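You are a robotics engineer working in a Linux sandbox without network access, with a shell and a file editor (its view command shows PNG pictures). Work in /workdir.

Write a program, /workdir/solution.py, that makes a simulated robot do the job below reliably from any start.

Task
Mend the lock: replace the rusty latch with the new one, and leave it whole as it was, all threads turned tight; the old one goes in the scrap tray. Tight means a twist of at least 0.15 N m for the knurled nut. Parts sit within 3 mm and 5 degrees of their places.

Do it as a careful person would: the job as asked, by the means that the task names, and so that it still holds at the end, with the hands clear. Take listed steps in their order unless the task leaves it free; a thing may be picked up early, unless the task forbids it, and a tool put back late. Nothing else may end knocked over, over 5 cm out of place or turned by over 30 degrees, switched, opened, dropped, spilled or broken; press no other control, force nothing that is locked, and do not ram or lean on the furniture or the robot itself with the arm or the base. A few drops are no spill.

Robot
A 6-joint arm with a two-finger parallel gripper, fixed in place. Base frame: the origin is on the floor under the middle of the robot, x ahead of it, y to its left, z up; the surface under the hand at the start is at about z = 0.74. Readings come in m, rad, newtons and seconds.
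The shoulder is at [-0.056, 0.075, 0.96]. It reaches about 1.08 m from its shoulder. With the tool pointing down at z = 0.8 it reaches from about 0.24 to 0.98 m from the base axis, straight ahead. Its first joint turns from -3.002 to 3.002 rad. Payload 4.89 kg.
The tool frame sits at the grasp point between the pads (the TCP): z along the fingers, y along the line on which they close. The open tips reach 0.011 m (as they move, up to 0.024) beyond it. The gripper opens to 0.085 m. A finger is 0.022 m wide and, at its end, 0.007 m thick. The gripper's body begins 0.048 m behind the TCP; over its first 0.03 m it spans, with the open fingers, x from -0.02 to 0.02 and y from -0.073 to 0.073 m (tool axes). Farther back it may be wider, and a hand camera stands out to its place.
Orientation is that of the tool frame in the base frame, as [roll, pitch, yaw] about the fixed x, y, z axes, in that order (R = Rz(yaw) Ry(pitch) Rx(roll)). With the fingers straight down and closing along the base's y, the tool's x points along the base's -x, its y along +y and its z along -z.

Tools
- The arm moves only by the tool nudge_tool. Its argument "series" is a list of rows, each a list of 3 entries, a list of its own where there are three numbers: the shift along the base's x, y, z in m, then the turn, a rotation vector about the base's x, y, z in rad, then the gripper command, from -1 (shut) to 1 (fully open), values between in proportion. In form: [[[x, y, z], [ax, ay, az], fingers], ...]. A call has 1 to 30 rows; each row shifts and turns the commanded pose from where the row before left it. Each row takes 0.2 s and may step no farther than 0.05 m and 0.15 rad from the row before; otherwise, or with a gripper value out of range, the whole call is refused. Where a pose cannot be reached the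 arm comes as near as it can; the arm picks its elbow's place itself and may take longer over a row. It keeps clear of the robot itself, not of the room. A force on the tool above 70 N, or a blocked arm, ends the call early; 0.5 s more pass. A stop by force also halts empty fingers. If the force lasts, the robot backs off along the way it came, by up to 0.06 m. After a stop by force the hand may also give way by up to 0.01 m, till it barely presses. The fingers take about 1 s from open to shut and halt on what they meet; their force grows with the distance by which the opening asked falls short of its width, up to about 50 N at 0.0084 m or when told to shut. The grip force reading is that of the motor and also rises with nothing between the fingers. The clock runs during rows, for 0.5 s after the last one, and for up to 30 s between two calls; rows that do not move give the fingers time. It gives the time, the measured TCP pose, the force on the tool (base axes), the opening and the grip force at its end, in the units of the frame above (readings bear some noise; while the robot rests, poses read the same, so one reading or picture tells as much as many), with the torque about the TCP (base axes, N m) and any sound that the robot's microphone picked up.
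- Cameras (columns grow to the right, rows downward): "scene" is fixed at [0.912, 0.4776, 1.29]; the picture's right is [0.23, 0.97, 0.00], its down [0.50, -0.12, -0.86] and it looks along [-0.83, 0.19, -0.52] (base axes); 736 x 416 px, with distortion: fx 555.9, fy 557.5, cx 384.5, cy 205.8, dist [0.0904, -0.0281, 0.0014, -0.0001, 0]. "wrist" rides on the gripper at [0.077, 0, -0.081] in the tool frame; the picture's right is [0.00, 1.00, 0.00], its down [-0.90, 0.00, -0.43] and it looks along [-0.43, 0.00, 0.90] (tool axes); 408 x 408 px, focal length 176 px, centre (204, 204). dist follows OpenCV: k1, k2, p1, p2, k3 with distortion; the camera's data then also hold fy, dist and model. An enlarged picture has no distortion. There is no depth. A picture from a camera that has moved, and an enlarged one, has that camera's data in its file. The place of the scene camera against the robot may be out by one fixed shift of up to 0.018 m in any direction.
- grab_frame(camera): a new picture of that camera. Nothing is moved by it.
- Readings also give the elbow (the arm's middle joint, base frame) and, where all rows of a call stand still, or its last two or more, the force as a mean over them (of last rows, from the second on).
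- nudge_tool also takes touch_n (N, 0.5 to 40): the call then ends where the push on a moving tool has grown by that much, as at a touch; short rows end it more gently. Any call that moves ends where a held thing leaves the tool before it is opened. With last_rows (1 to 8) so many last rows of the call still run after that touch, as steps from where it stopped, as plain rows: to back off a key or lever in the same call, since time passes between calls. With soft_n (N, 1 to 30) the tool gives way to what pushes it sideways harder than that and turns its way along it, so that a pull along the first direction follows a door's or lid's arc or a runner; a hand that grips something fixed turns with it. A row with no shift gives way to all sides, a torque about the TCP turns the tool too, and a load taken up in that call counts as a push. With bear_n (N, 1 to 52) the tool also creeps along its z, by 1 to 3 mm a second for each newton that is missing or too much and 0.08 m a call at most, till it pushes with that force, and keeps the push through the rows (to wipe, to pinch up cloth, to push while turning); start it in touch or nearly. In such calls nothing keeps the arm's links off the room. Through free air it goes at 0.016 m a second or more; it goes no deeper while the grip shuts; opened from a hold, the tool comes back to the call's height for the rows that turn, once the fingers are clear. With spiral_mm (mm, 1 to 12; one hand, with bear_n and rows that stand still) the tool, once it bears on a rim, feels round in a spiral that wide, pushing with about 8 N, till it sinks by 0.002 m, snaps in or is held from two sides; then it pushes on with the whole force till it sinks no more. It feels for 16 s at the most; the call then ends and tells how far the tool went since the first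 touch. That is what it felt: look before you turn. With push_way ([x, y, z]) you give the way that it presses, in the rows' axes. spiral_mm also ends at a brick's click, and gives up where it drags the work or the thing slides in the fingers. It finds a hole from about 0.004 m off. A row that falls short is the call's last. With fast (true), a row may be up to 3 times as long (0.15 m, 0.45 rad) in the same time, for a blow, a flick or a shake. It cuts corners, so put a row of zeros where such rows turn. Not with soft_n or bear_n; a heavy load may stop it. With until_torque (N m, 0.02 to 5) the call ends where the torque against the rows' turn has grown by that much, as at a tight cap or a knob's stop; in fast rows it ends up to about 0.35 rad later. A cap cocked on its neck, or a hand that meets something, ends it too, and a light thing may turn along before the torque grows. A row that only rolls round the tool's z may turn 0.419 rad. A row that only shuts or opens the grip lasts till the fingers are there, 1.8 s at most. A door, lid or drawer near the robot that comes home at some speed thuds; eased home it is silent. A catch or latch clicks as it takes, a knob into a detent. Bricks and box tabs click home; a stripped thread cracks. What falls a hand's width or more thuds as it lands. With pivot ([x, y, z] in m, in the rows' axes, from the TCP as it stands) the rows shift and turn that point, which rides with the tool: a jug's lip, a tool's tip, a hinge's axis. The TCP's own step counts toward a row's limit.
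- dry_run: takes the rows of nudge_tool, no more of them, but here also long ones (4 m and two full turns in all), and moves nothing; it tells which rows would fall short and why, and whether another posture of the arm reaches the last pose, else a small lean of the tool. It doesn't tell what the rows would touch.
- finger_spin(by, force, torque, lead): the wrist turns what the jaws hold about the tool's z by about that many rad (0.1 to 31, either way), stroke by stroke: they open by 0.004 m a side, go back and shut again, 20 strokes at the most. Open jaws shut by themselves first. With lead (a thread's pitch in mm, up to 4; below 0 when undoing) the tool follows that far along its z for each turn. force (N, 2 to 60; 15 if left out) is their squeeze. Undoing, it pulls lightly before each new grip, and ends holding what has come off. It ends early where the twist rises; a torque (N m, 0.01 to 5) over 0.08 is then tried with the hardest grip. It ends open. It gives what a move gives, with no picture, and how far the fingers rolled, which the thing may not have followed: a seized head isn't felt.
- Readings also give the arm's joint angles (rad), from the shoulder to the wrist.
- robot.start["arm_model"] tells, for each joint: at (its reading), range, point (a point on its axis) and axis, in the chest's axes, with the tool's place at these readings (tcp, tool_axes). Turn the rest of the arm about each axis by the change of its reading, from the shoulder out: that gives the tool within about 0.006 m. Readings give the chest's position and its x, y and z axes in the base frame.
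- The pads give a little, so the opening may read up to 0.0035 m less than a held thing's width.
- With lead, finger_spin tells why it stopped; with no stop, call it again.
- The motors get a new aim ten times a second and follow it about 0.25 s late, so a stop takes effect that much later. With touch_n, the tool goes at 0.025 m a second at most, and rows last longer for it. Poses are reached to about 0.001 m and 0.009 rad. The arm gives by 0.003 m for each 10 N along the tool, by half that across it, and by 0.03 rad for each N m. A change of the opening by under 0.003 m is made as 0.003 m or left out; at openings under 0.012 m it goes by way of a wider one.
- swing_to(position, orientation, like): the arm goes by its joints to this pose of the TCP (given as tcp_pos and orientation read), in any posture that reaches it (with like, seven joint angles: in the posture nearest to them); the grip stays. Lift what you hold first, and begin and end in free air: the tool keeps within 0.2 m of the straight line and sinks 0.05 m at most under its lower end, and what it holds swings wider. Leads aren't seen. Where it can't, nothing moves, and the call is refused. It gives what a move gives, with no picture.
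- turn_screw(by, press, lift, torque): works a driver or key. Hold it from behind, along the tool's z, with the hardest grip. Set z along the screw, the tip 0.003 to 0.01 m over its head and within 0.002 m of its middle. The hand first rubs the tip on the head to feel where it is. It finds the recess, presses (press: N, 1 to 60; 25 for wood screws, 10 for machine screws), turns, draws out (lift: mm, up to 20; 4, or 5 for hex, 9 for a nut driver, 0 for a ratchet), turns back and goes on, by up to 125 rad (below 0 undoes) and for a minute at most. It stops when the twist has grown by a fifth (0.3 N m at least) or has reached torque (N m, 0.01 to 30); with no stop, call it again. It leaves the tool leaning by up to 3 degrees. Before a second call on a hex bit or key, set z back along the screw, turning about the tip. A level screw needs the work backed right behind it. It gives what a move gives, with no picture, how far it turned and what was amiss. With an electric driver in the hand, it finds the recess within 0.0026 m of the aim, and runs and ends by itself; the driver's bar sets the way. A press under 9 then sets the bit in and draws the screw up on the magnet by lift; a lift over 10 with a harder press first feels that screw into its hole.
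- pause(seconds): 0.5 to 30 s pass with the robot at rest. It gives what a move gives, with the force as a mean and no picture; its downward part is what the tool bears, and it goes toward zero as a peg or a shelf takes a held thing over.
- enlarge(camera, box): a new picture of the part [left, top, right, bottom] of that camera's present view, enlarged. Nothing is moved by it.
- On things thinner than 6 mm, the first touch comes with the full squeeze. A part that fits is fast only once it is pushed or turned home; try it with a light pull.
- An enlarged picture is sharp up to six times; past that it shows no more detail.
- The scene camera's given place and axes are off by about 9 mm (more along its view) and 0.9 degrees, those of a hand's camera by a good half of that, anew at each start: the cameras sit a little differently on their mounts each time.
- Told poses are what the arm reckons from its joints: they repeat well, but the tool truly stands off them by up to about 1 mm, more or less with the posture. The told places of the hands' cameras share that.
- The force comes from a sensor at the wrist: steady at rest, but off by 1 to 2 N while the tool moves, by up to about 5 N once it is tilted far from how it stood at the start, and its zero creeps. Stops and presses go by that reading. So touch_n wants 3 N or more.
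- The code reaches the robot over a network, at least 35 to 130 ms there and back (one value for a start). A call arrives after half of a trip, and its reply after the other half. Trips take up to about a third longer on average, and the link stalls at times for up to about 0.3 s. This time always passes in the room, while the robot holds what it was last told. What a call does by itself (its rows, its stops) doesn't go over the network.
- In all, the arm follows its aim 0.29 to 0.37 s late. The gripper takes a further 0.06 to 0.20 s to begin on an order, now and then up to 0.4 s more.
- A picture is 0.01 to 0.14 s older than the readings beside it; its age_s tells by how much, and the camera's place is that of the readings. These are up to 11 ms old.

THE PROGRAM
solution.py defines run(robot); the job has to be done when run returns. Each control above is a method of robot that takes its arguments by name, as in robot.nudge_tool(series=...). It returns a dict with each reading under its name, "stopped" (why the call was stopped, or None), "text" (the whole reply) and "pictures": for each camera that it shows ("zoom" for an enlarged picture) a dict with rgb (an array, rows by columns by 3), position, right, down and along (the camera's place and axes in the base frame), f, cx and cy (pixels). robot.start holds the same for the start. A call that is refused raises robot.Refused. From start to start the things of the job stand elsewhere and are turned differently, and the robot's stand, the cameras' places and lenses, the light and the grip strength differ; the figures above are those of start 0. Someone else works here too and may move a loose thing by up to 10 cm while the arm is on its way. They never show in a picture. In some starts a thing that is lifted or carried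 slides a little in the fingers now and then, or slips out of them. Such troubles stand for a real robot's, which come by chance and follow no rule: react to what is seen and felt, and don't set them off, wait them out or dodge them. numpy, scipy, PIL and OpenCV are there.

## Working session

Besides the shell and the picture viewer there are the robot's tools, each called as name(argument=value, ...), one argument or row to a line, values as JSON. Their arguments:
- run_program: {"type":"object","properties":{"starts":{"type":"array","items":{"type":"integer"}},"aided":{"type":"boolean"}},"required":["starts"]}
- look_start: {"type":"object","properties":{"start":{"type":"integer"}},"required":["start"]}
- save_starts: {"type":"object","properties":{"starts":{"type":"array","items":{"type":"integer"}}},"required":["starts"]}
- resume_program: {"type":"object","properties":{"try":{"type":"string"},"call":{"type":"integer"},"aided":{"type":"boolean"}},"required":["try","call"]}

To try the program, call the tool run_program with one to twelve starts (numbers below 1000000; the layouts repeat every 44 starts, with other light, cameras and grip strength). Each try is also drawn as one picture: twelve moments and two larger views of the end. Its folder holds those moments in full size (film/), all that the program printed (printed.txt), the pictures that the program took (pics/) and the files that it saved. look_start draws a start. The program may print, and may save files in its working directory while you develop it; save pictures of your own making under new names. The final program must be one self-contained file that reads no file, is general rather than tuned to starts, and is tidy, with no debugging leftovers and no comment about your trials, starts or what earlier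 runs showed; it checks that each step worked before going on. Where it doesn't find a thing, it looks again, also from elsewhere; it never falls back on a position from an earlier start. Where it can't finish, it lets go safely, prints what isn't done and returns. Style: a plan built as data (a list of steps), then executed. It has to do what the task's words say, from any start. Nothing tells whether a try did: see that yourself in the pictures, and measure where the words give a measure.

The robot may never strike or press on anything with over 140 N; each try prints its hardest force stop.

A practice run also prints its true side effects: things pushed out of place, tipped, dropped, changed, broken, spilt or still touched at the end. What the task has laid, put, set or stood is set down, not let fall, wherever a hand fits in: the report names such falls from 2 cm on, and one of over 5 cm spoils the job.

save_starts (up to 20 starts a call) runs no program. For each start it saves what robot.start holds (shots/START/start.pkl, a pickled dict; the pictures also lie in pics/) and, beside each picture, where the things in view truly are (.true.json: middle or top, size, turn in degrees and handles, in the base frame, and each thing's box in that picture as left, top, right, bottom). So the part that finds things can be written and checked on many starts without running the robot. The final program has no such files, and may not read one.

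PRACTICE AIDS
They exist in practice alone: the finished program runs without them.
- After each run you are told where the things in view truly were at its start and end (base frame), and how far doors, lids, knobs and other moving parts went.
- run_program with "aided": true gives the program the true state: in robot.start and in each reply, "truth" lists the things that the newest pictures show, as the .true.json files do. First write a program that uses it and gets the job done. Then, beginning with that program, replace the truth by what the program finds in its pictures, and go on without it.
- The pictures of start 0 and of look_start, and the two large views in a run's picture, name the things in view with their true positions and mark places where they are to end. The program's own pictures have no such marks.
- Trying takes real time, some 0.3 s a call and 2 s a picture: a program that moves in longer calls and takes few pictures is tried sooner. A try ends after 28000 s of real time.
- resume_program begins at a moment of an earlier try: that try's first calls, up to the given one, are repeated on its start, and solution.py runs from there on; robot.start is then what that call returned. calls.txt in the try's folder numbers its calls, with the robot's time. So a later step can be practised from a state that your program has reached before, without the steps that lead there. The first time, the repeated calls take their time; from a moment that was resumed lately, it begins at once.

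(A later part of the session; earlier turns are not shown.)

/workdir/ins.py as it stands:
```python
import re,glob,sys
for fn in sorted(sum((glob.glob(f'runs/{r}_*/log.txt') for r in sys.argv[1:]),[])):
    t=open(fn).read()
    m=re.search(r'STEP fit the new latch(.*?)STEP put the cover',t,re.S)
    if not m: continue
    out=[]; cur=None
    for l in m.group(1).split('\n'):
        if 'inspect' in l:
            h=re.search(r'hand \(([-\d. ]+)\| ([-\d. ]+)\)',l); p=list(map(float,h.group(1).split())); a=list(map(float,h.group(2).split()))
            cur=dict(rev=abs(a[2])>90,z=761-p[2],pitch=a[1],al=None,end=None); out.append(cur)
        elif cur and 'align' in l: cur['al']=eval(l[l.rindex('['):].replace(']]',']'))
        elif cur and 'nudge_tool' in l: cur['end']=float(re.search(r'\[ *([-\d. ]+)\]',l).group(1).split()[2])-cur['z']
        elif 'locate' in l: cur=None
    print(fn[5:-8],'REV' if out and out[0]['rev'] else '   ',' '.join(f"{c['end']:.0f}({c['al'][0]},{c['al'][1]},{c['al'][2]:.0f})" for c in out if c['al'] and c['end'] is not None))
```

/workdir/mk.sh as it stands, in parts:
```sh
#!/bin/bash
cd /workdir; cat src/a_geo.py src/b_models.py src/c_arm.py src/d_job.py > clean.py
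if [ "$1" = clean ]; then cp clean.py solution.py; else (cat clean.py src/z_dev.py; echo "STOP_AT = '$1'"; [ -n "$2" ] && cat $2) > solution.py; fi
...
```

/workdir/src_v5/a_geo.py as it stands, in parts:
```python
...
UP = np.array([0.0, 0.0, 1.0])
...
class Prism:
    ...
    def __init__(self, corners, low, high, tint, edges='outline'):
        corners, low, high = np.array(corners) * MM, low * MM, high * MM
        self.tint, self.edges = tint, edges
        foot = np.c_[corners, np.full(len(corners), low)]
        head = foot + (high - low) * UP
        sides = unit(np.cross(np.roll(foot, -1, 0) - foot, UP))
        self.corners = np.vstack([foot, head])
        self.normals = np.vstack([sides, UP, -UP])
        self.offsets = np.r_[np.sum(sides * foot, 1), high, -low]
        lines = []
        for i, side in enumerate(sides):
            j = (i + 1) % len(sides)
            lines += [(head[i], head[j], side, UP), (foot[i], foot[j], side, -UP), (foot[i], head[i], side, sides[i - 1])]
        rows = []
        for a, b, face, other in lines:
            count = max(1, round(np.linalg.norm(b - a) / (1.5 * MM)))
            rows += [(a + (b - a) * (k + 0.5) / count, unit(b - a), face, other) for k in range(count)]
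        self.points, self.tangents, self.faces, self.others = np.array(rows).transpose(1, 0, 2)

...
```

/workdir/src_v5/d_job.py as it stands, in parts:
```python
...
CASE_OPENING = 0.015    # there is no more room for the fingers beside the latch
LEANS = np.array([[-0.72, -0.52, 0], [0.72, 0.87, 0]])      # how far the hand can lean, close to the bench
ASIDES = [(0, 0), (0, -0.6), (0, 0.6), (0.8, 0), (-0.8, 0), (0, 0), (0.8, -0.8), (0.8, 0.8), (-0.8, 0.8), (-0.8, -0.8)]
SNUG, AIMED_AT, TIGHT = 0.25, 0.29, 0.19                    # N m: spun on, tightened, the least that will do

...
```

```bash
cd /workdir; python3 - <<'E'
import re
p='src/a_geo.py'; s=open(p).read()
s=s.replace("""            lines += [(head[i], head[j], side, UP), (foot[i], foot[j], side, -UP), (foot[i], head[i], side, sides[i - 1])]
""","""            lines += [(head[i], head[j], side, UP), (foot[i], foot[j], side, -UP),
                      (foot[i], head[i], side, sides[i - 1])]
""")
open(p,'w').write(s)
p='src/d_job.py'; s=open(p).read()
s=s.replace("""ASIDES = [(0, 0), (0, -0.6), (0, 0.6), (0.8, 0), (-0.8, 0), (0, 0), (0.8, -0.8), (0.8, 0.8), (-0.8, 0.8), (-0.8, -0.8)]
""","""ASIDES = [(0, 0), (0, -0.6), (0, 0.6), (0.8, 0), (-0.8, 0),  # mm: where a part that is blocked is tried next
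          (0, 0), (0.8, -0.8), (0.8, 0.8), (-0.8, 0.8), (-0.8, -0.8)]
""")
s=s.replace("""LEANS = np.array([[-0.72, -0.52, 0], [0.72, 0.87, 0]])      # how""","""LEANS = np.array([[-0.72, -0.52, 0], [0.72, 0.87, 0]])       # how""")
s=s.replace("""0.25, 0.29, 0.19                    # N m""","""0.25, 0.29, 0.19                     # N m""")
open(p,'w').write(s)
E
./mk.sh; awk 'length>120{print FILENAME": "FNR": "length}' src/[a-d]*.py; ls runs | tail -30 | tr '\n' ' '; ls runs/$(ls runs | grep 029 | head -1); cat shots/0/pics/*scene*.true.json | head -c 2500
```

```text
027_start50 027_start51 027_start53 027_start55 027_start56 028_start3 028_start50 028_start51 029_start57 029_start59 029_start60 029_start61 029_start62 029_start63 029_start64 029_start66 029_start67 029_start73 030_start57 031_start57 032_start57 033_start57 034_start57 035_start57 036_start57 037_start57 038_start57 039_start57 040_start57 041_start57 calls.txt
data.pkl
film
film.png
log.txt
pics
printed.txt
solution.py
{"time_s": 0.0, "things": [{"name": "new latch", "centre": [0.25, 0.624, 0.748], "size": [0.111, 0.022, 0.017], "yaw": -95.0, "tilt": 0, "foot_top_z": [0.74, 0.757], "box": [348, 270, 421, 290]}, {"name": "lock cover", "centre": [0.405, 0.7, 0.794], "size": [0.12, 0.086, 0.024], "yaw": 0.0, "tilt": 0, "foot_top_z": [0.782, 0.806], "box": [423, 290, 520, 368]}, {"name": "knurled nut", "centre": [0.358, 0.672, 0.791], "size": [0.022, 0.021, 0.013], "yaw": 0.0, "tilt": 0, "foot_top_z": [0.785, 0.798], "box": [428, 290, 446, 308]}, {"name": "knurled nut", "centre": [0.449, 0.697, 0.791], "size": [0.022, 0.021, 0.013], "yaw": 0.0, "tilt": 0, "foot_top_z": [0.785, 0.798], "box": [469, 336, 490, 356]}, {"name": "rusty latch", "centre": [0.426, 0.719, 0.769], "size": [0.111, 0.022, 0.017], "yaw":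 0.0, "tilt": 0, "foot_top_z": [0.761, 0.778], "box": [490, 358, 515, 381]}, {"name": "scrap tray", "top": [0.054, 0.583, 0.744], "size": [0.148, 0.088], "yaw": -46.0}, {"name": "scrap tray", "centre": [0.054, 0.583, 0.751], "size": [0.16, 0.1, 0.022], "yaw": -46.0, "tilt": 0, "foot_top_z": [0.74, 0.762], "box": [289, 184, 384, 247]}]}
```

run_program(
  starts=[68,69,71,75,76,77,79,80,84,85,87],
  aided=false,
)

```text
start 68: the program ran to its end; ended at 1127 s after 326 calls; force stops 0; side effects: none; picture: runs/042_start68/film.png
truly, at the start (base frame, m): new latch middle [0.056, 0.667, 0.748], turned 135.0 degrees; lock cover middle [0.405, 0.65, 0.794], turned 0.0 degrees; knurled nut middle [0.358, 0.622, 0.791], turned 0.0 degrees; knurled nut middle [0.449, 0.647, 0.791], turned 0.0 degrees; rusty latch middle [0.426, 0.669, 0.769], turned 0.0 degrees; scrap tray top [0.257, 0.548, 0.744], turned -17.0 degrees; scrap tray middle [0.257, 0.548, 0.751], turned -17.0 degrees
truly, at the end (base frame, m): new latch middle [0.426, 0.669, 0.769], turned 0.0 degrees; lock cover middle [0.405, 0.651, 0.794], turned 0.0 degrees; knurled nut middle [0.358, 0.622, 0.791], turned 165.0 degrees; knurled nut middle [0.449, 0.647, 0.791], turned -5.0 degrees; rusty latch middle [0.258, 0.547, 0.752], turned -17.0 degrees; scrap tray top [0.257, 0.548, 0.744], turned -17.0 degrees; shank middle [0.603, 0.64, 0.779], turned 0.0 degrees; leather sole middle [0.655, 0.749, 0.779], turned 0.0 degrees; parts board middle [0.655, 0.69, 0.767], turned 0.0 degrees; scrap tray middle [0.257, 0.548, 0.751], turned -17.0 degrees; cork filler middle [0.709, 0.641, 0.762], turned 0.0 degrees; leaflet middle [0.289, 0.926, 0.873], turned 0.0 degrees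; toe plate middle [0.769, 0.641, 0.762], turned 0.0 degrees
The lock is mended and the rusty latch is in the scrap tray.

start 69: the program ran to its end; ended at 1143 s after 315 calls; force stops 0; side effects: none; picture: runs/042_start69/film.png
truly, at the start (base frame, m): new latch middle [0.18, 0.583, 0.748], turned 121.0 degrees; lock cover middle [0.455, 0.75, 0.794], turned 0.0 degrees; knurled nut middle [0.408, 0.722, 0.791], turned 0.0 degrees; knurled nut middle [0.499, 0.747, 0.791], turned 0.0 degrees; rusty latch middle [0.476, 0.769, 0.769], turned 0.0 degrees; scrap tray top [0.289, 0.8, 0.744], turned 81.0 degrees; scrap tray middle [0.289, 0.8, 0.751], turned 81.0 degrees
truly, at the end (base frame, m): new latch middle [0.476, 0.769, 0.769], turned 0.0 degrees; lock cover middle [0.455, 0.75, 0.794], turned 0.0 degrees; knurled nut middle [0.408, 0.722, 0.791], turned 173.0 degrees; knurled nut middle [0.499, 0.747, 0.791], turned 163.0 degrees; rusty latch middle [0.29, 0.801, 0.752], turned 81.0 degrees; scrap tray top [0.289, 0.8, 0.744], turned 81.0 degrees; shank middle [0.653, 0.74, 0.779], turned 0.0 degrees; leather sole middle [0.705, 0.849, 0.779], turned 0.0 degrees; scrap tray middle [0.289, 0.8, 0.751], turned 81.0 degrees; parts board middle [0.705, 0.79, 0.767], turned 0.0 degrees; cork filler middle [0.759, 0.741, 0.762], turned 0.0 degrees; toe plate middle [0.819, 0.741, 0.762], turned 0.0 degrees
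The lock is mended and the rusty latch is in the scrap tray.

start 71: the program ran to its end; ended at 1120 s after 310 calls; force stops 0; side effects: none; picture: runs/042_start71/film.png
truly, at the start (base frame, m): new latch middle [0.255, 0.502, 0.748], turned -1.0 degrees; lock cover middle [0.405, 0.65, 0.794], turned 0.0 degrees; knurled nut middle [0.358, 0.622, 0.791], turned 0.0 degrees; knurled nut middle [0.449, 0.647, 0.791], turned 0.0 degrees; rusty latch middle [0.426, 0.669, 0.769], turned 0.0 degrees; scrap tray top [0.197, 0.716, 0.744], turned -122.0 degrees; scrap tray middle [0.197, 0.716, 0.751], turned -122.0 degrees
truly, at the end (base frame, m): new latch middle [0.426, 0.669, 0.769], turned 0.0 degrees; lock cover middle [0.405, 0.65, 0.794], turned 0.0 degrees; knurled nut middle [0.358, 0.622, 0.791], turned 168.0 degrees; knurled nut middle [0.449, 0.647, 0.791], turned -33.0 degrees; rusty latch middle [0.2, 0.716, 0.752], turned 59.0 degrees; scrap tray top [0.197, 0.716, 0.744], turned -122.0 degrees; shank middle [0.603, 0.64, 0.779], turned 0.0 degrees; leather sole middle [0.655, 0.749, 0.779], turned 0.0 degrees; parts board middle [0.655, 0.69, 0.767], turned 0.0 degrees; cork filler middle [0.709, 0.641, 0.762], turned 0.0 degrees; scrap tray middle [0.197, 0.716, 0.751], turned -122.0 degrees; leaflet middle [0.212, 0.925, 0.873], turned 0.0 degrees; toe plate middle [0.769, 0.641, 0.762], turned 0.0 degrees
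The lock is mended and the rusty latch is in the scrap tray.

start 75: the program ran to its end; ended at 1101 s after 313 calls; force stops 0; side effects: none; picture: runs/042_start75/film.png
truly, at the start (base frame, m): new latch middle [0.135, 0.436, 0.748], turned 58.0 degrees; lock cover middle [0.505, 0.65, 0.794], turned 0.0 degrees; knurled nut middle [0.458, 0.622, 0.791], turned 0.0 degrees; knurled nut middle [0.549, 0.647, 0.791], turned 0.0 degrees; rusty latch middle [0.526, 0.669, 0.769], turned 0.0 degrees; scrap tray top [0.257, 0.669, 0.744], turned -5.0 degrees; shank middle [0.703, 0.64, 0.779], turned 0.0 degrees
truly, at the end (base frame, m): new latch middle [0.526, 0.669, 0.769], turned 0.0 degrees; lock cover middle [0.505, 0.65, 0.794], turned 0.0 degrees; knurled nut middle [0.458, 0.622, 0.791], turned -175.0 degrees; knurled nut middle [0.549, 0.647, 0.791], turned 13.0 degrees; rusty latch middle [0.257, 0.669, 0.752], turned -5.0 degrees; scrap tray top [0.257, 0.669, 0.744], turned -5.0 degrees; shank middle [0.703, 0.64, 0.779], turned 0.0 degrees; leather sole middle [0.755, 0.749, 0.779], turned 0.0 degrees; parts board middle [0.755, 0.69, 0.767], turned 0.0 degrees; cork filler middle [0.809, 0.641, 0.762], turned 0.0 degrees; scrap tray middle [0.257, 0.669, 0.751], turned -5.0 degrees; leaflet middle [0.312, 0.925, 0.873], turned -7.0 degrees; toe plate middle [0.869, 0.641, 0.762], turned 0.0 degrees
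The lock is mended and the rusty latch is in the scrap tray.

start 76: the program ran to its end; ended at 1167 s after 322 calls; force stops 0; side effects: none; picture: runs/042_start76/film.png
truly, at the start (base frame, m): new latch middle [0.261, 0.504, 0.748], turned 118.0 degrees; lock cover middle [0.405, 0.65, 0.794], turned 0.0 degrees; knurled nut middle [0.358, 0.622, 0.791], turned 0.0 degrees; knurled nut middle [0.449, 0.647, 0.791], turned 0.0 degrees; rusty latch middle [0.426, 0.669, 0.769], turned 0.0 degrees; scrap tray top [0.106, 0.681, 0.744], turned 38.0 degrees; scrap tray middle [0.106, 0.681, 0.751], turned 38.0 degrees
truly, at the end (base frame, m): new latch middle [0.426, 0.669, 0.769], turned 0.0 degrees; lock cover middle [0.405, 0.649, 0.794], turned 0.0 degrees; knurled nut middle [0.358, 0.622, 0.791], turned 165.0 degrees; knurled nut middle [0.449, 0.647, 0.791], turned 178.0 degrees; rusty latch middle [0.111, 0.68, 0.752], turned 39.0 degrees; scrap tray top [0.106, 0.681, 0.744], turned 38.0 degrees; shank middle [0.603, 0.64, 0.779], turned 0.0 degrees; leather sole middle [0.655, 0.749, 0.779], turned 0.0 degrees; parts board middle [0.655, 0.69, 0.767], turned 0.0 degrees; cork filler middle [0.709, 0.641, 0.762], turned 0.0 degrees; toe plate middle [0.769, 0.641, 0.762], turned 0.0 degrees
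The lock is mended and the rusty latch is in the scrap tray.

start 77: the program ran to its end; ended at 1106 s after 313 calls; force stops 0; side effects: none; picture: runs/042_start77/film.png
truly, at the start (base frame, m): new latch middle [0.18, 0.703, 0.748], turned 80.0 degrees; lock cover middle [0.405, 0.8, 0.794], turned 0.0 degrees; knurled nut middle [0.358, 0.772, 0.791], turned 0.0 degrees; knurled nut middle [0.449, 0.797, 0.791], turned 0.0 degrees; rusty latch middle [0.426, 0.819, 0.769], turned 0.0 degrees; scrap tray top [0.049, 0.687, 0.744], turned 120.0 degrees; scrap tray middle [0.049, 0.687, 0.751], turned 120.0 degrees
truly, at the end (base frame, m): new latch middle [0.426, 0.819, 0.769], turned 0.0 degrees; lock cover middle [0.405, 0.799, 0.794], turned 0.0 degrees; knurled nut middle [0.358, 0.772, 0.791], turned -8.0 degrees; knurled nut middle [0.449, 0.797, 0.791], turned -17.0 degrees; rusty latch middle [0.049, 0.692, 0.752], turned 120.0 degrees; scrap tray top [0.049, 0.687, 0.744], turned 120.0 degrees; shank middle [0.603, 0.79, 0.779], turned 0.0 degrees; leather sole middle [0.655, 0.899, 0.779], turned 0.0 degrees; parts board middle [0.655, 0.84, 0.767], turned 0.0 degrees; cork filler middle [0.709, 0.791, 0.762], turned 0.0 degrees; toe plate middle [0.769, 0.791, 0.762], turned 0.0 degrees; leaflet middle [0.164, 1.065, 0.873], turned 3.0 degrees
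The lock is mended and the rusty latch is in the scrap tray.

start 79: the program ran to its end; ended at 1159 s after 333 calls; force stops 0; side effects: none; picture: runs/042_start79/film.png
truly, at the start (base frame, m): new latch middle [0.179, 0.85, 0.748], turned 173.0 degrees; lock cover middle [0.405, 0.8, 0.794], turned 0.0 degrees; knurled nut middle [0.358, 0.772, 0.791], turned 0.0 degrees; knurled nut middle [0.449, 0.797, 0.791], turned 0.0 degrees; rusty latch middle [0.426, 0.819, 0.769], turned 0.0 degrees; scrap tray top [0.019, 0.698, 0.744], turned -150.0 degrees
truly, at the end (base frame, m): new latch middle [0.426, 0.819, 0.769], turned 0.0 degrees; lock cover middle [0.405, 0.8, 0.794], turned 0.0 degrees; knurled nut middle [0.358, 0.772, 0.791], turned 162.0 degrees; knurled nut middle [0.449, 0.797, 0.791], turned 163.0 degrees; rusty latch middle [0.025, 0.698, 0.752], turned 31.0 degrees; shank middle [0.603, 0.79, 0.779], turned 0.0 degrees; leather sole middle [0.655, 0.899, 0.779], turned 0.0 degrees; parts board middle [0.655, 0.84, 0.767], turned 0.0 degrees; cork filler middle [0.709, 0.791, 0.762], turned 0.0 degrees; toe plate middle [0.769, 0.791, 0.762], turned 0.0 degrees; leaflet middle [0.186, 1.041, 0.873], turned -10.0 degrees
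The lock is mended and the rusty latch is in the scrap tray.

start 80: the program ran to its end; ended at 1123 s after 317 calls; force stops 0; side effects: none; picture: runs/042_start80/film.png
truly, at the start (base frame, m): new latch middle [0.304, 0.576, 0.748], turned 6.0 degrees; lock cover middle [0.405, 0.75, 0.794], turned 0.0 degrees; knurled nut middle [0.358, 0.722, 0.791], turned 0.0 degrees; knurled nut middle [0.449, 0.747, 0.791], turned 0.0 degrees; rusty latch middle [0.426, 0.769, 0.769], turned 0.0 degrees; scrap tray top [0.135, 0.758, 0.744], turned -139.0 degrees; scrap tray middle [0.135, 0.758, 0.751], turned -139.0 degrees
truly, at the end (base frame, m): new latch middle [0.427, 0.769, 0.769], turned 0.0 degrees; lock cover middle [0.405, 0.749, 0.794], turned 0.0 degrees; knurled nut middle [0.358, 0.722, 0.791], turned -12.0 degrees; knurled nut middle [0.449, 0.747, 0.791], turned 163.0 degrees; rusty latch middle [0.14, 0.759, 0.752], turned 41.0 degrees; scrap tray top [0.135, 0.758, 0.744], turned -139.0 degrees; shank middle [0.603, 0.74, 0.779], turned 0.0 degrees; leather sole middle [0.655, 0.849, 0.779], turned 0.0 degrees; parts board middle [0.655, 0.79, 0.767], turned 0.0 degrees; cork filler middle [0.709, 0.741, 0.762], turned 0.0 degrees; toe plate middle [0.769, 0.741, 0.762], turned 0.0 degrees; scrap tray middle [0.135, 0.758, 0.751], turned -139.0 degrees
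The lock is mended and the rusty latch is in the scrap tray.

start 84: the program ran to its end; ended at 1178 s after 340 calls; force stops 0; side effects: none; picture: runs/042_start84/film.png
truly, at the start (base frame, m): new latch middle [0.214, 0.556, 0.748], turned -154.0 degrees; lock cover middle [0.455, 0.75, 0.794], turned 0.0 degrees; knurled nut middle [0.408, 0.722, 0.791], turned 0.0 degrees; knurled nut middle [0.499, 0.747, 0.791], turned 0.0 degrees; rusty latch middle [0.476, 0.769, 0.769], turned 0.0 degrees; scrap tray top [0.197, 0.796, 0.744], turned 53.0 degrees; scrap tray middle [0.197, 0.796, 0.751], turned 53.0 degrees
truly, at the end (base frame, m): new latch middle [0.476, 0.768, 0.769], turned 0.0 degrees; lock cover middle [0.455, 0.75, 0.794], turned 0.0 degrees; knurled nut middle [0.408, 0.722, 0.791], turned -173.0 degrees; knurled nut middle [0.499, 0.747, 0.791], turned 0.0 degrees; rusty latch middle [0.2, 0.797, 0.752], turned 53.0 degrees; scrap tray top [0.197, 0.796, 0.744], turned 53.0 degrees; shank middle [0.653, 0.74, 0.779], turned 0.0 degrees; leather sole middle [0.705, 0.849, 0.779], turned 0.0 degrees; parts board middle [0.705, 0.79, 0.767], turned 0.0 degrees; cork filler middle [0.759, 0.741, 0.762], turned 0.0 degrees; toe plate middle [0.819, 0.741, 0.762], turned 0.0 degrees; scrap tray middle [0.197, 0.796, 0.751], turned 53.0 degrees; leaflet middle [0.244, 1.024, 0.873], turned -5.0 degrees
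The lock is mended and the rusty latch is in the scrap tray.

start 85: the program ran to its end; ended at 1144 s after 311 calls; force stops 0; side effects: none; picture: runs/042_start85/film.png
truly, at the start (base frame, m): new latch middle [0.264, 0.59, 0.748], turned 6.0 degrees; lock cover middle [0.455, 0.75, 0.794], turned 0.0 degrees; knurled nut middle [0.408, 0.722, 0.791], turned 0.0 degrees; knurled nut middle [0.499, 0.747, 0.791], turned 0.0 degrees; rusty latch middle [0.476, 0.769, 0.769], turned 0.0 degrees; scrap tray top [0.11, 0.785, 0.744], turned 0.0 degrees; shank middle [0.653, 0.74, 0.779], turned 0.0 degrees
truly, at the end (base frame, m): new latch middle [0.476, 0.769, 0.769], turned 0.0 degrees; lock cover middle [0.455, 0.75, 0.794], turned 0.0 degrees; knurled nut middle [0.408, 0.722, 0.791], turned 170.0 degrees; knurled nut middle [0.499, 0.747, 0.791], turned 144.0 degrees; rusty latch middle [0.111, 0.786, 0.752], turned 0.0 degrees; scrap tray top [0.11, 0.785, 0.744], turned 0.0 degrees; shank middle [0.653, 0.74, 0.779], turned 0.0 degrees; leather sole middle [0.705, 0.849, 0.779], turned 0.0 degrees; parts board middle [0.705, 0.79, 0.767], turned 0.0 degrees; cork filler middle [0.759, 0.741, 0.762], turned 0.0 degrees; leaflet middle [0.313, 1.027, 0.873], turned 2.0 degrees; toe plate middle [0.819, 0.741, 0.762], turned 0.0 degrees
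The lock is mended and the rusty latch is in the scrap tray.

start 87: the program ran to its end; ended at 1138 s after 306 calls; force stops 0; side effects: none; picture: runs/042_start87/film.png
truly, at the start (base frame, m): new latch middle [0.225, 0.733, 0.748], turned 160.0 degrees; lock cover middle [0.405, 0.65, 0.794], turned 0.0 degrees; knurled nut middle [0.358, 0.622, 0.791], turned 0.0 degrees; knurled nut middle [0.449, 0.647, 0.791], turned 0.0 degrees; scrap tray top [0.274, 0.521, 0.744], turned 113.0 degrees; scrap tray middle [0.274, 0.521, 0.751], turned 113.0 degrees; shank middle [0.603, 0.64, 0.779], turned 0.0 degrees
truly, at the end (base frame, m): new latch middle [0.426, 0.669, 0.769], turned 0.0 degrees; lock cover middle [0.405, 0.65, 0.794], turned 0.0 degrees; knurled nut middle [0.358, 0.622, 0.791], turned 166.0 degrees; knurled nut middle [0.449, 0.647, 0.791], turned 131.0 degrees; rusty latch middle [0.273, 0.526, 0.752], turned 114.0 degrees; scrap tray top [0.274, 0.521, 0.744], turned 113.0 degrees; shank middle [0.603, 0.64, 0.779], turned 0.0 degrees; leather sole middle [0.655, 0.749, 0.779], turned 0.0 degrees; parts board middle [0.655, 0.69, 0.767], turned 0.0 degrees; scrap tray middle [0.274, 0.521, 0.751], turned 113.0 degrees; cork filler middle [0.709, 0.641, 0.762], turned 0.0 degrees; leaflet middle [0.27, 0.946, 0.873], turned 3.0 degrees; toe plate middle [0.769, 0.641, 0.762], turned 0.0 degrees
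The lock is mended and the rusty latch is in the scrap tray.
```

```bash
cd /workdir; for s in 68 69 71 75 76 77 79 80 84 85 87; do echo "== $s"; grep -E "TROUBLE|tighten " runs/042_start$s/log.txt | cut -c1-170; done; python3 ins.py 42 2>/dev/null | tail -30 | cut -c1-200
```

```text
== 68
 902.9   tighten 0.30 [-0.01, 0.19, 0.17, 0.09, 0.0, 0.04, -0.04, 0.0, 0.17, 0.28, 0.3] grip 43.6 F [-0.3, 0.4, -0.5]
1106.6   tighten 0.34 [0.0, 0.25, 0.27, 0.27, 0.34] grip 44.0 F [0.0, 0.7, -1.0]
== 69
 922.2   tighten 0.28 [0.02, 0.22, 0.17, 0.12, 0.02, 0.04, -0.01, 0.06, 0.18, 0.28, 0.26, 0.27, 0.23, 0.16, 0.12, 0.09] grip 37.3 F [-0.8, -0.3, 0.3]
1124.4   tighten 0.32 [0.0, 0.27, 0.28, 0.32] grip 37.7 F [-0.7, 0.2, 0.3]
== 71
 891.8   tighten 0.33 [0.06, 0.17, 0.15, 0.15, 0.11, 0.01, 0.01, 0.04, 0.17, 0.26, 0.31] grip 37.0 F [-1.8, -1.4, 1.0]
1100.8   tighten 0.41 [0.05, 0.22, 0.21, 0.11, 0.02, 0.01, -0.03, 0.04, 0.2, 0.24, 0.42] grip 37.4 F [-0.4, -0.6, 0.7]
== 75
 875.5   tighten 0.41 [0.0, 0.25, 0.39] grip 45.7 F [-0.1, -1.5, 0.2]
1083.1   tighten 0.30 [0.04, 0.19, 0.19, 0.09, 0.06, -0.01, -0.03, 0.03, 0.22, 0.29] grip 45.8 F [-0.2, -1.3, 0.1]
== 76
 940.1   tighten 0.31 [0.01, 0.23, 0.18, 0.11, 0.07, 0.01, -0.05, -0.01, 0.17, 0.23, 0.29] grip 45.6 F [-0.7, 1.1, 0.0]
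1148.4   tighten 0.30 [-0.01, 0.27] grip 45.5 F [-2.2, 0.0, 0.8]
== 77
 868.4   tighten 0.34 [0.04, 0.26, 0.17, 0.16, 0.08, 0.1, 0.01, 0.03, 0.18, 0.27, 0.33] grip 41.1 F [0.5, -0.6, 0.2]
1091.2   tighten 0.35 [0.0, 0.09, 0.14, 0.16, 0.17, 0.2, 0.21, 0.35] grip 40.4 F [-1.1, -3.7, 0.1]
== 79
 931.6   tighten 0.27 [0.03, 0.17, 0.16, 0.06, 0.06, 0.06, -0.12, 0.13, 0.22, 0.27, 0.27, 0.22, 0.17, 0.19, 0.18, 0.12] grip 35.9 F [0.3, 0.5, -0.1]
1141.6   tighten 0.34 [0.0, 0.17, 0.12, 0.2, 0.09, 0.03, 0.07, 0.05, 0.19, 0.34] grip 35.7 F [-0.7, -0.3, 0.1]
== 80
 901.6   tighten 0.35 [0.03, 0.24, 0.13, 0.13, 0.08, 0.03, 0.02, 0.17, 0.31, 0.38] grip 40.7 F [0.1, -0.3, 0.9]
1104.4   tighten 0.32 [0.04, 0.35] grip 40.7 F [0.4, 0.0, 0.2]
== 84
 942.4   tighten 0.31 [0.02, 0.17, 0.13, 0.1, 0.07, 0.02, 0.05, 0.17, 0.24, 0.31] grip 35.7 F [-1.3, -0.4, 0.7]
1158.4   tighten 0.31 [0.02, 0.19, 0.16, 0.11, 0.08, 0.02, 0.02, 0.18, 0.2, 0.23, 0.32] grip 36.2 F [-0.3, -0.6, -0.1]
== 85
 917.4   tighten 0.37 [0.01, 0.25, 0.36] grip 45.9 F [0.7, 1.0, -0.2]
1123.4   tighten 0.36 [-0.03, 0.27, 0.29, 0.37] grip 45.8 F [-0.2, -1.1, 0.0]
== 87
 912.6   tighten 0.31 [0.08, 0.2, 0.19, 0.09, 0.11, 0.04, -0.04, 0.11, 0.2, 0.32] grip 39.8 F [0.3, 0.0, -0.1]
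1124.3   tighten 0.36 [0.01, 0.18, 0.29, 0.26, 0.37] grip 40.0 F [0.2, 0.7, -0.1]
```

View /workdir/runs/042_start79/film.png

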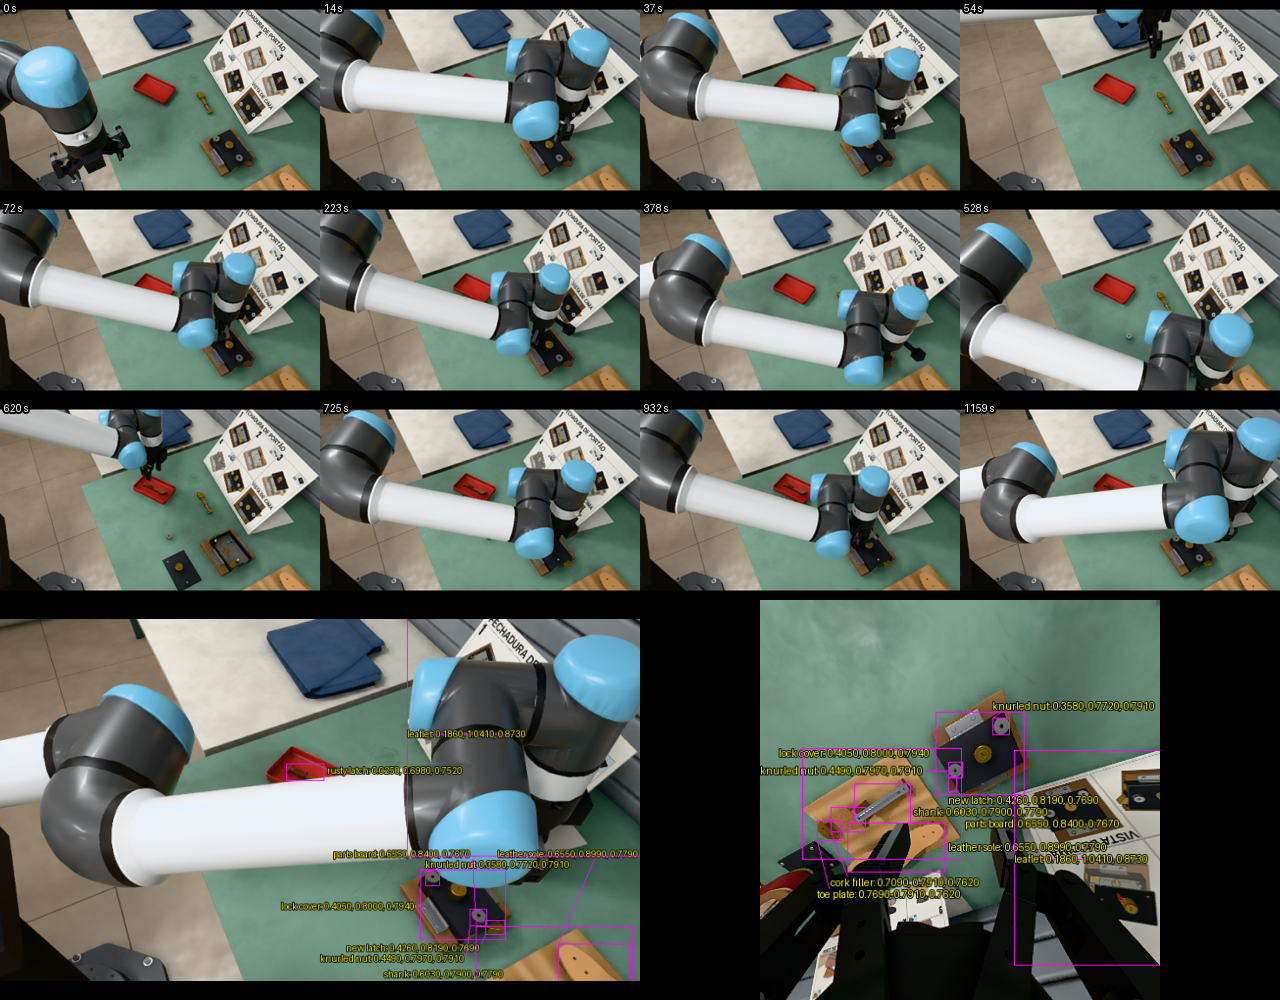

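run_program(
  starts=[100,101,102,103,104,105,106,107,108,109,110,111],
  aided=false,
)

```text
start 100: the program ran to its end; ended at 1136 s after 334 calls; force stops 0; side effects: none; picture: runs/043_start100/film.png
truly, at the start (base frame, m): new latch middle [0.328, 0.743, 0.748], turned 172.0 degrees; lock cover middle [0.505, 0.75, 0.794], turned 0.0 degrees; knurled nut middle [0.458, 0.722, 0.791], turned 0.0 degrees; knurled nut middle [0.549, 0.747, 0.791], turned 0.0 degrees; rusty latch middle [0.526, 0.769, 0.769], turned 0.0 degrees; scrap tray top [0.1, 0.624, 0.744], turned 54.0 degrees; scrap tray middle [0.1, 0.624, 0.751], turned 54.0 degrees
truly, at the end (base frame, m): new latch middle [0.526, 0.769, 0.769], turned 0.0 degrees; lock cover middle [0.505, 0.75, 0.794], turned 0.0 degrees; knurled nut middle [0.458, 0.722, 0.791], turned 16.0 degrees; knurled nut middle [0.549, 0.747, 0.791], turned 150.0 degrees; shank middle [0.703, 0.74, 0.779], turned 0.0 degrees; leather sole middle [0.755, 0.849, 0.779], turned 0.0 degrees; parts board middle [0.755, 0.79, 0.767], turned 0.0 degrees; cork filler middle [0.809, 0.741, 0.762], turned 0.0 degrees; leaflet middle [0.375, 1.008, 0.873], turned 10.0 degrees; toe plate middle [0.869, 0.741, 0.762], turned 0.0 degrees
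The lock is mended and the rusty latch is in the scrap tray.

start 101: the program ran to its end; ended at 1205 s after 340 calls; force stops 0; side effects: none; picture: runs/043_start101/film.png
truly, at the start (base frame, m): new latch middle [0.255, 0.584, 0.748], turned 65.0 degrees; lock cover middle [0.455, 0.7, 0.794], turned 0.0 degrees; knurled nut middle [0.408, 0.672, 0.791], turned 0.0 degrees; knurled nut middle [0.499, 0.697, 0.791], turned 0.0 degrees; rusty latch middle [0.476, 0.719, 0.769], turned 0.0 degrees; scrap tray top [0.268, 0.754, 0.744], turned -171.0 degrees; scrap tray middle [0.268, 0.754, 0.751], turned -171.0 degrees
truly, at the end (base frame, m): new latch middle [0.477, 0.719, 0.769], turned 0.0 degrees; lock cover middle [0.455, 0.7, 0.794], turned 0.0 degrees; knurled nut middle [0.408, 0.672, 0.791], turned 169.0 degrees; knurled nut middle [0.499, 0.697, 0.791], turned 151.0 degrees; rusty latch middle [0.269, 0.756, 0.752], turned 9.0 degrees; scrap tray top [0.268, 0.754, 0.744], turned -171.0 degrees; shank middle [0.653, 0.69, 0.779], turned 0.0 degrees; leather sole middle [0.705, 0.799, 0.779], turned 0.0 degrees; parts board middle [0.705, 0.74, 0.767], turned 0.0 degrees; scrap tray middle [0.268, 0.754, 0.751], turned -171.0 degrees; cork filler middle [0.759, 0.691, 0.762], turned 0.0 degrees; toe plate middle [0.819, 0.691, 0.762], turned 0.0 degrees
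Trouble while trying to fit the new latch: the fingers did not close on the new latch
The lock is mended and the rusty latch is in the scrap tray.

start 102: the program ran to its end; ended at 1140 s after 334 calls; force stops 0; side effects: none; picture: runs/043_start102/film.png
truly, at the start (base frame, m): new latch middle [0.338, 0.776, 0.748], turned 56.0 degrees; lock cover middle [0.455, 0.65, 0.794], turned 0.0 degrees; knurled nut middle [0.408, 0.622, 0.791], turned 0.0 degrees; knurled nut middle [0.499, 0.647, 0.791], turned 0.0 degrees; rusty latch middle [0.476, 0.669, 0.769], turned 0.0 degrees; scrap tray top [0.168, 0.649, 0.744], turned -130.0 degrees; scrap tray middle [0.168, 0.649, 0.751], turned -130.0 degrees
truly, at the end (base frame, m): new latch middle [0.476, 0.669, 0.769], turned 0.0 degrees; lock cover middle [0.455, 0.65, 0.794], turned 1.0 degrees; knurled nut middle [0.408, 0.622, 0.791], turned 55.0 degrees; knurled nut middle [0.499, 0.647, 0.791], turned -20.0 degrees; rusty latch middle [0.172, 0.65, 0.752], turned 50.0 degrees; scrap tray top [0.168, 0.649, 0.744], turned -130.0 degrees; shank middle [0.653, 0.64, 0.779], turned 0.0 degrees; leather sole middle [0.705, 0.749, 0.779], turned 0.0 degrees; parts board middle [0.705, 0.69, 0.767], turned 0.0 degrees; cork filler middle [0.759, 0.641, 0.762], turned 0.0 degrees; toe plate middle [0.819, 0.641, 0.762], turned 0.0 degrees
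Trouble while trying to unscrew the first nut and lay it aside: it left the fingers
The lock is mended and the rusty latch is in the scrap tray.

start 103: the program ran to its end; ended at 1283 s after 408 calls; force stops 0; side effects: none; picture: runs/043_start103/film.png
truly, at the start (base frame, m): new latch middle [0.009, 0.575, 0.748], turned -19.0 degrees; lock cover middle [0.355, 0.65, 0.794], turned 0.0 degrees; knurled nut middle [0.308, 0.622, 0.791], turned 0.0 degrees; knurled nut middle [0.399, 0.647, 0.791], turned 0.0 degrees; rusty latch middle [0.376, 0.669, 0.769], turned 0.0 degrees; scrap tray top [0.207, 0.61, 0.744], turned -72.0 degrees; scrap tray middle [0.207, 0.61, 0.751], turned -72.0 degrees
truly, at the end (base frame, m): new latch middle [0.376, 0.669, 0.769], turned 0.0 degrees; lock cover middle [0.354, 0.65, 0.794], turned 0.0 degrees; knurled nut middle [0.308, 0.622, 0.791], turned 168.0 degrees; knurled nut middle [0.399, 0.647, 0.791], turned 154.0 degrees; rusty latch middle [0.207, 0.613, 0.752], turned 108.0 degrees; scrap tray top [0.207, 0.61, 0.744], turned -72.0 degrees; shank middle [0.553, 0.64, 0.779], turned 0.0 degrees; leather sole middle [0.605, 0.749, 0.779], turned 0.0 degrees; scrap tray middle [0.207, 0.61, 0.751], turned -72.0 degrees; leaflet middle [0.219, 0.88, 0.873], turned 15.0 degrees; parts board middle [0.605, 0.69, 0.767], turned 0.0 degrees; cork filler middle [0.659, 0.641, 0.762], turned 0.0 degrees; toe plate middle [0.719, 0.641, 0.762], turned 0.0 degrees
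Trouble while trying to lift the cover off: it left the fingers
Trouble while trying to put the cover back: the fingers did not close on the cover
The lock is mended and the rusty latch is in the scrap tray.

start 104: the program ran to its end; ended at 1195 s after 368 calls; force stops 0; side effects: none; picture: runs/043_start104/film.png
truly, at the start (base frame, m): new latch middle [0.244, 0.783, 0.748], turned 53.0 degrees; lock cover middle [0.505, 0.75, 0.794], turned 0.0 degrees; knurled nut middle [0.458, 0.722, 0.791], turned 0.0 degrees; knurled nut middle [0.549, 0.747, 0.791], turned 0.0 degrees; rusty latch middle [0.526, 0.769, 0.769], turned 0.0 degrees; scrap tray top [0.391, 0.631, 0.744], turned -61.0 degrees; scrap tray middle [0.391, 0.631, 0.751], turned -61.0 degrees
truly, at the end (base frame, m): new latch middle [0.526, 0.769, 0.769], turned 0.0 degrees; lock cover middle [0.505, 0.75, 0.794], turned 0.0 degrees; knurled nut middle [0.458, 0.722, 0.791], turned 162.0 degrees; knurled nut middle [0.549, 0.747, 0.791], turned -32.0 degrees; rusty latch middle [0.39, 0.637, 0.752], turned 119.0 degrees; scrap tray top [0.391, 0.631, 0.744], turned -61.0 degrees; shank middle [0.703, 0.74, 0.779], turned 0.0 degrees; scrap tray middle [0.391, 0.631, 0.751], turned -61.0 degrees; leather sole middle [0.755, 0.849, 0.779], turned 0.0 degrees; parts board middle [0.755, 0.79, 0.767], turned 0.0 degrees; cork filler middle [0.809, 0.741, 0.762], turned 0.0 degrees; toe plate middle [0.869, 0.741, 0.762], turned 0.0 degrees; leaflet middle [0.274, 0.988, 0.873], turned 2.0 degrees
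Trouble while trying to put the rusty latch in the scrap tray: it left the fingers
The lock is mended and the rusty latch is in the scrap tray.

start 105: the program ran to its end; ended at 1141 s after 302 calls; force stops 0; side effects: none; picture: runs/043_start105/film.png
truly, at the start (base frame, m): new latch middle [0.416, 0.515, 0.748], turned 13.0 degrees; lock cover middle [0.505, 0.75, 0.794], turned 0.0 degrees; knurled nut middle [0.458, 0.722, 0.791], turned 0.0 degrees; knurled nut middle [0.549, 0.747, 0.791], turned 0.0 degrees; rusty latch middle [0.526, 0.769, 0.769], turned 0.0 degrees; scrap tray top [0.349, 0.827, 0.744], turned 70.0 degrees
truly, at the end (base frame, m): new latch middle [0.526, 0.769, 0.769], turned 0.0 degrees; lock cover middle [0.505, 0.75, 0.794], turned 0.0 degrees; knurled nut middle [0.458, 0.722, 0.791], turned 179.0 degrees; knurled nut middle [0.549, 0.747, 0.791], turned -1.0 degrees; rusty latch middle [0.351, 0.827, 0.752], turned 70.0 degrees; scrap tray top [0.349, 0.827, 0.744], turned 70.0 degrees; shank middle [0.703, 0.74, 0.779], turned 0.0 degrees; leather sole middle [0.755, 0.849, 0.779], turned 0.0 degrees; scrap tray middle [0.349, 0.827, 0.751], turned 70.0 degrees; parts board middle [0.755, 0.79, 0.767], turned 0.0 degrees; cork filler middle [0.809, 0.741, 0.762], turned 0.0 degrees; leaflet middle [0.368, 1.043, 0.873], turned -2.0 degrees; toe plate middle [0.869, 0.741, 0.762], turned 0.0 degrees
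The lock is mended and the rusty latch is in the scrap tray.

start 106: the program ran to its end; ended at 1294 s after 382 calls; force stops 0; side effects: none; picture: runs/043_start106/film.png
truly, at the start (base frame, m): new latch middle [0.239, 0.694, 0.748], turned 82.0 degrees; lock cover middle [0.405, 0.8, 0.794], turned 0.0 degrees; knurled nut middle [0.358, 0.772, 0.791], turned 0.0 degrees; knurled nut middle [0.449, 0.797, 0.791], turned 0.0 degrees; rusty latch middle [0.426, 0.819, 0.769], turned 0.0 degrees; scrap tray top [0.036, 0.668, 0.744], turned -149.0 degrees; scrap tray middle [0.036, 0.668, 0.751], turned -149.0 degrees
truly, at the end (base frame, m): new latch middle [0.426, 0.819, 0.769], turned 0.0 degrees; lock cover middle [0.405, 0.799, 0.794], turned 0.0 degrees; knurled nut middle [0.358, 0.772, 0.791], turned 144.0 degrees; knurled nut middle [0.449, 0.797, 0.791], turned 154.0 degrees; shank middle [0.603, 0.79, 0.779], turned 0.0 degrees; leather sole middle [0.655, 0.899, 0.779], turned 0.0 degrees; parts board middle [0.655, 0.84, 0.767], turned 0.0 degrees; cork filler middle [0.709, 0.791, 0.762], turned 0.0 degrees; leaflet middle [0.24, 1.058, 0.873], turned 13.0 degrees; toe plate middle [0.769, 0.791, 0.762], turned 0.0 degrees
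Trouble while trying to unscrew the first nut and lay it aside: it left the fingers
Trouble while trying to put the rusty latch in the scrap tray: it left the fingers
Trouble while trying to fit the new latch: it left the fingers
The lock is mended and the rusty latch is in the scrap tray.

start 107: the program ran to its end; ended at 1248 s after 366 calls; force stops 0; side effects: none; picture: runs/043_start107/film.png
truly, at the start (base frame, m): new latch middle [0.189, 0.648, 0.748], turned -34.0 degrees; lock cover middle [0.505, 0.75, 0.794], turned 0.0 degrees; knurled nut middle [0.458, 0.722, 0.791], turned 0.0 degrees; knurled nut middle [0.549, 0.747, 0.791], turned 0.0 degrees; rusty latch middle [0.526, 0.769, 0.769], turned 0.0 degrees; scrap tray top [0.297, 0.788, 0.744], turned 152.0 degrees
truly, at the end (base frame, m): new latch middle [0.526, 0.769, 0.769], turned 0.0 degrees; lock cover middle [0.504, 0.751, 0.794], turned 0.0 degrees; knurled nut middle [0.458, 0.722, 0.791], turned 113.0 degrees; knurled nut middle [0.549, 0.747, 0.791], turned -14.0 degrees; rusty latch middle [0.297, 0.791, 0.752], turned 152.0 degrees; scrap tray top [0.297, 0.788, 0.744], turned 152.0 degrees; shank middle [0.703, 0.74, 0.779], turned 0.0 degrees; leather sole middle [0.755, 0.849, 0.779], turned 0.0 degrees; parts board middle [0.755, 0.79, 0.767], turned 0.0 degrees; cork filler middle [0.809, 0.741, 0.762], turned 0.0 degrees; scrap tray middle [0.297, 0.788, 0.751], turned 152.0 degrees; leaflet middle [0.385, 1.037, 0.873], turned -7.0 degrees; toe plate middle [0.869, 0.741, 0.762], turned 0.0 degrees
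Trouble while trying to screw the first nut tight: the nut is not down and tight
The lock is mended and the rusty latch is in the scrap tray.

start 108: the program ran to its end; ended at 1164 s after 346 calls; force stops 0; side effects: none; picture: runs/043_start108/film.png
truly, at the start (base frame, m): new latch middle [0.279, 0.578, 0.748], turned -1.0 degrees; lock cover middle [0.455, 0.7, 0.794], turned 0.0 degrees; knurled nut middle [0.408, 0.672, 0.791], turned 0.0 degrees; knurled nut middle [0.499, 0.697, 0.791], turned 0.0 degrees; rusty latch middle [0.476, 0.719, 0.769], turned 0.0 degrees; scrap tray top [0.194, 0.739, 0.744], turned -110.0 degrees; scrap tray middle [0.194, 0.739, 0.751], turned -110.0 degrees
truly, at the end (base frame, m): new latch middle [0.476, 0.719, 0.769], turned 0.0 degrees; lock cover middle [0.456, 0.7, 0.794], turned 0.0 degrees; knurled nut middle [0.408, 0.672, 0.791], turned 177.0 degrees; knurled nut middle [0.499, 0.697, 0.791], turned -81.0 degrees; rusty latch middle [0.197, 0.739, 0.752], turned 71.0 degrees; scrap tray top [0.194, 0.739, 0.744], turned -110.0 degrees; shank middle [0.653, 0.69, 0.779], turned 0.0 degrees; leather sole middle [0.705, 0.799, 0.779], turned 0.0 degrees; parts board middle [0.705, 0.74, 0.767], turned 0.0 degrees; cork filler middle [0.759, 0.691, 0.762], turned 0.0 degrees; toe plate middle [0.819, 0.691, 0.762], turned 0.0 degrees; scrap tray middle [0.194, 0.739, 0.751], turned -110.0 degrees
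Trouble while trying to screw the second nut tight: the fingers did not close on the nut
The lock is mended and the rusty latch is in the scrap tray.

start 109: the program ran to its end; ended at 1174 s after 315 calls; force stops 0; side effects: none; picture: runs/043_start109/film.png
truly, at the start (base frame, m): new latch middle [0.114, 0.624, 0.748], turned 174.0 degrees; lock cover middle [0.455, 0.7, 0.794], turned 0.0 degrees; knurled nut middle [0.408, 0.672, 0.791], turned 0.0 degrees; knurled nut middle [0.499, 0.697, 0.791], turned 0.0 degrees; rusty latch middle [0.476, 0.719, 0.769], turned 0.0 degrees; scrap tray top [0.288, 0.555, 0.744], turned -79.0 degrees; folded blue shorts middle [-0.285, 0.837, 0.764], turned 1.0 degrees; folded blue shorts middle [-0.288, 0.83, 0.748], turned -1.0 degrees
truly, at the end (base frame, m): new latch middle [0.476, 0.719, 0.769], turned 0.0 degrees; lock cover middle [0.455, 0.7, 0.794], turned 0.0 degrees; knurled nut middle [0.408, 0.672, 0.791], turned -174.0 degrees; knurled nut middle [0.499, 0.697, 0.791], turned -3.0 degrees; rusty latch middle [0.288, 0.557, 0.752], turned 101.0 degrees; scrap tray top [0.288, 0.555, 0.744], turned -79.0 degrees; shank middle [0.653, 0.69, 0.779], turned 0.0 degrees; leather sole middle [0.705, 0.799, 0.779], turned 0.0 degrees; parts board middle [0.705, 0.74, 0.767], turned 0.0 degrees; leaflet middle [0.295, 0.921, 0.873], turned -10.0 degrees; cork filler middle [0.759, 0.691, 0.762], turned 0.0 degrees; scrap tray middle [0.288, 0.555, 0.751], turned -79.0 degrees; toe plate middle [0.819, 0.691, 0.762], turned 0.0 degrees
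The lock is mended and the rusty latch is in the scrap tray.

start 110: the program ran to its end; ended at 1121 s after 322 calls; force stops 0; side effects: none; picture: runs/043_start110/film.png
truly, at the start (base frame, m): new latch middle [0.199, 0.656, 0.748], turned 138.0 degrees; lock cover middle [0.355, 0.65, 0.794], turned 0.0 degrees; knurled nut middle [0.308, 0.622, 0.791], turned 0.0 degrees; knurled nut middle [0.399, 0.647, 0.791], turned 0.0 degrees; rusty latch middle [0.376, 0.669, 0.769], turned 0.0 degrees; scrap tray top [0.065, 0.483, 0.744], turned 51.0 degrees; scrap tray middle [0.065, 0.483, 0.751], turned 51.0 degrees
truly, at the end (base frame, m): new latch middle [0.376, 0.669, 0.769], turned 0.0 degrees; lock cover middle [0.355, 0.65, 0.794], turned 1.0 degrees; knurled nut middle [0.308, 0.622, 0.791], turned 177.0 degrees; knurled nut middle [0.399, 0.647, 0.791], turned 157.0 degrees; rusty latch middle [0.069, 0.483, 0.752], turned 51.0 degrees; scrap tray top [0.065, 0.483, 0.744], turned 51.0 degrees; shank middle [0.553, 0.64, 0.779], turned 0.0 degrees; leather sole middle [0.605, 0.749, 0.779], turned 0.0 degrees; parts board middle [0.605, 0.69, 0.767], turned 0.0 degrees; cork filler middle [0.659, 0.641, 0.762], turned 0.0 degrees; toe plate middle [0.719, 0.641, 0.762], turned 0.0 degrees
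The lock is mended and the rusty latch is in the scrap tray.

start 111: the program ran to its end; ended at 1107 s after 329 calls; force stops 0; side effects: none; picture: runs/043_start111/film.png
truly, at the start (base frame, m): new latch middle [0.261, 0.514, 0.748], turned 82.0 degrees; lock cover middle [0.505, 0.65, 0.794], turned 0.0 degrees; knurled nut middle [0.458, 0.622, 0.791], turned 0.0 degrees; knurled nut middle [0.549, 0.647, 0.791], turned 0.0 degrees; rusty latch middle [0.526, 0.669, 0.769], turned 0.0 degrees; scrap tray top [0.337, 0.69, 0.744], turned 110.0 degrees; folded blue shorts middle [-0.235, 0.787, 0.764], turned 1.0 degrees; folded blue shorts middle [-0.238, 0.78, 0.748], turned -1.0 degrees
truly, at the end (base frame, m): new latch middle [0.526, 0.669, 0.769], turned 0.0 degrees; lock cover middle [0.505, 0.65, 0.794], turned 0.0 degrees; knurled nut middle [0.458, 0.622, 0.791], turned 8.0 degrees; knurled nut middle [0.549, 0.647, 0.791], turned -14.0 degrees; rusty latch middle [0.337, 0.693, 0.752], turned 110.0 degrees; scrap tray top [0.337, 0.69, 0.744], turned 110.0 degrees; shank middle [0.703, 0.64, 0.779], turned 0.0 degrees; leather sole middle [0.755, 0.749, 0.779], turned 0.0 degrees; leaflet middle [0.386, 0.897, 0.873], turned 0.0 degrees; parts board middle [0.755, 0.69, 0.767], turned 0.0 degrees; scrap tray middle [0.337, 0.69, 0.751], turned 110.0 degrees; cork filler middle [0.809, 0.641, 0.762], turned 0.0 degrees; toe plate middle [0.869, 0.641, 0.762], turned 0.0 degrees
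The lock is mended and the rusty latch is in the scrap tray.
```

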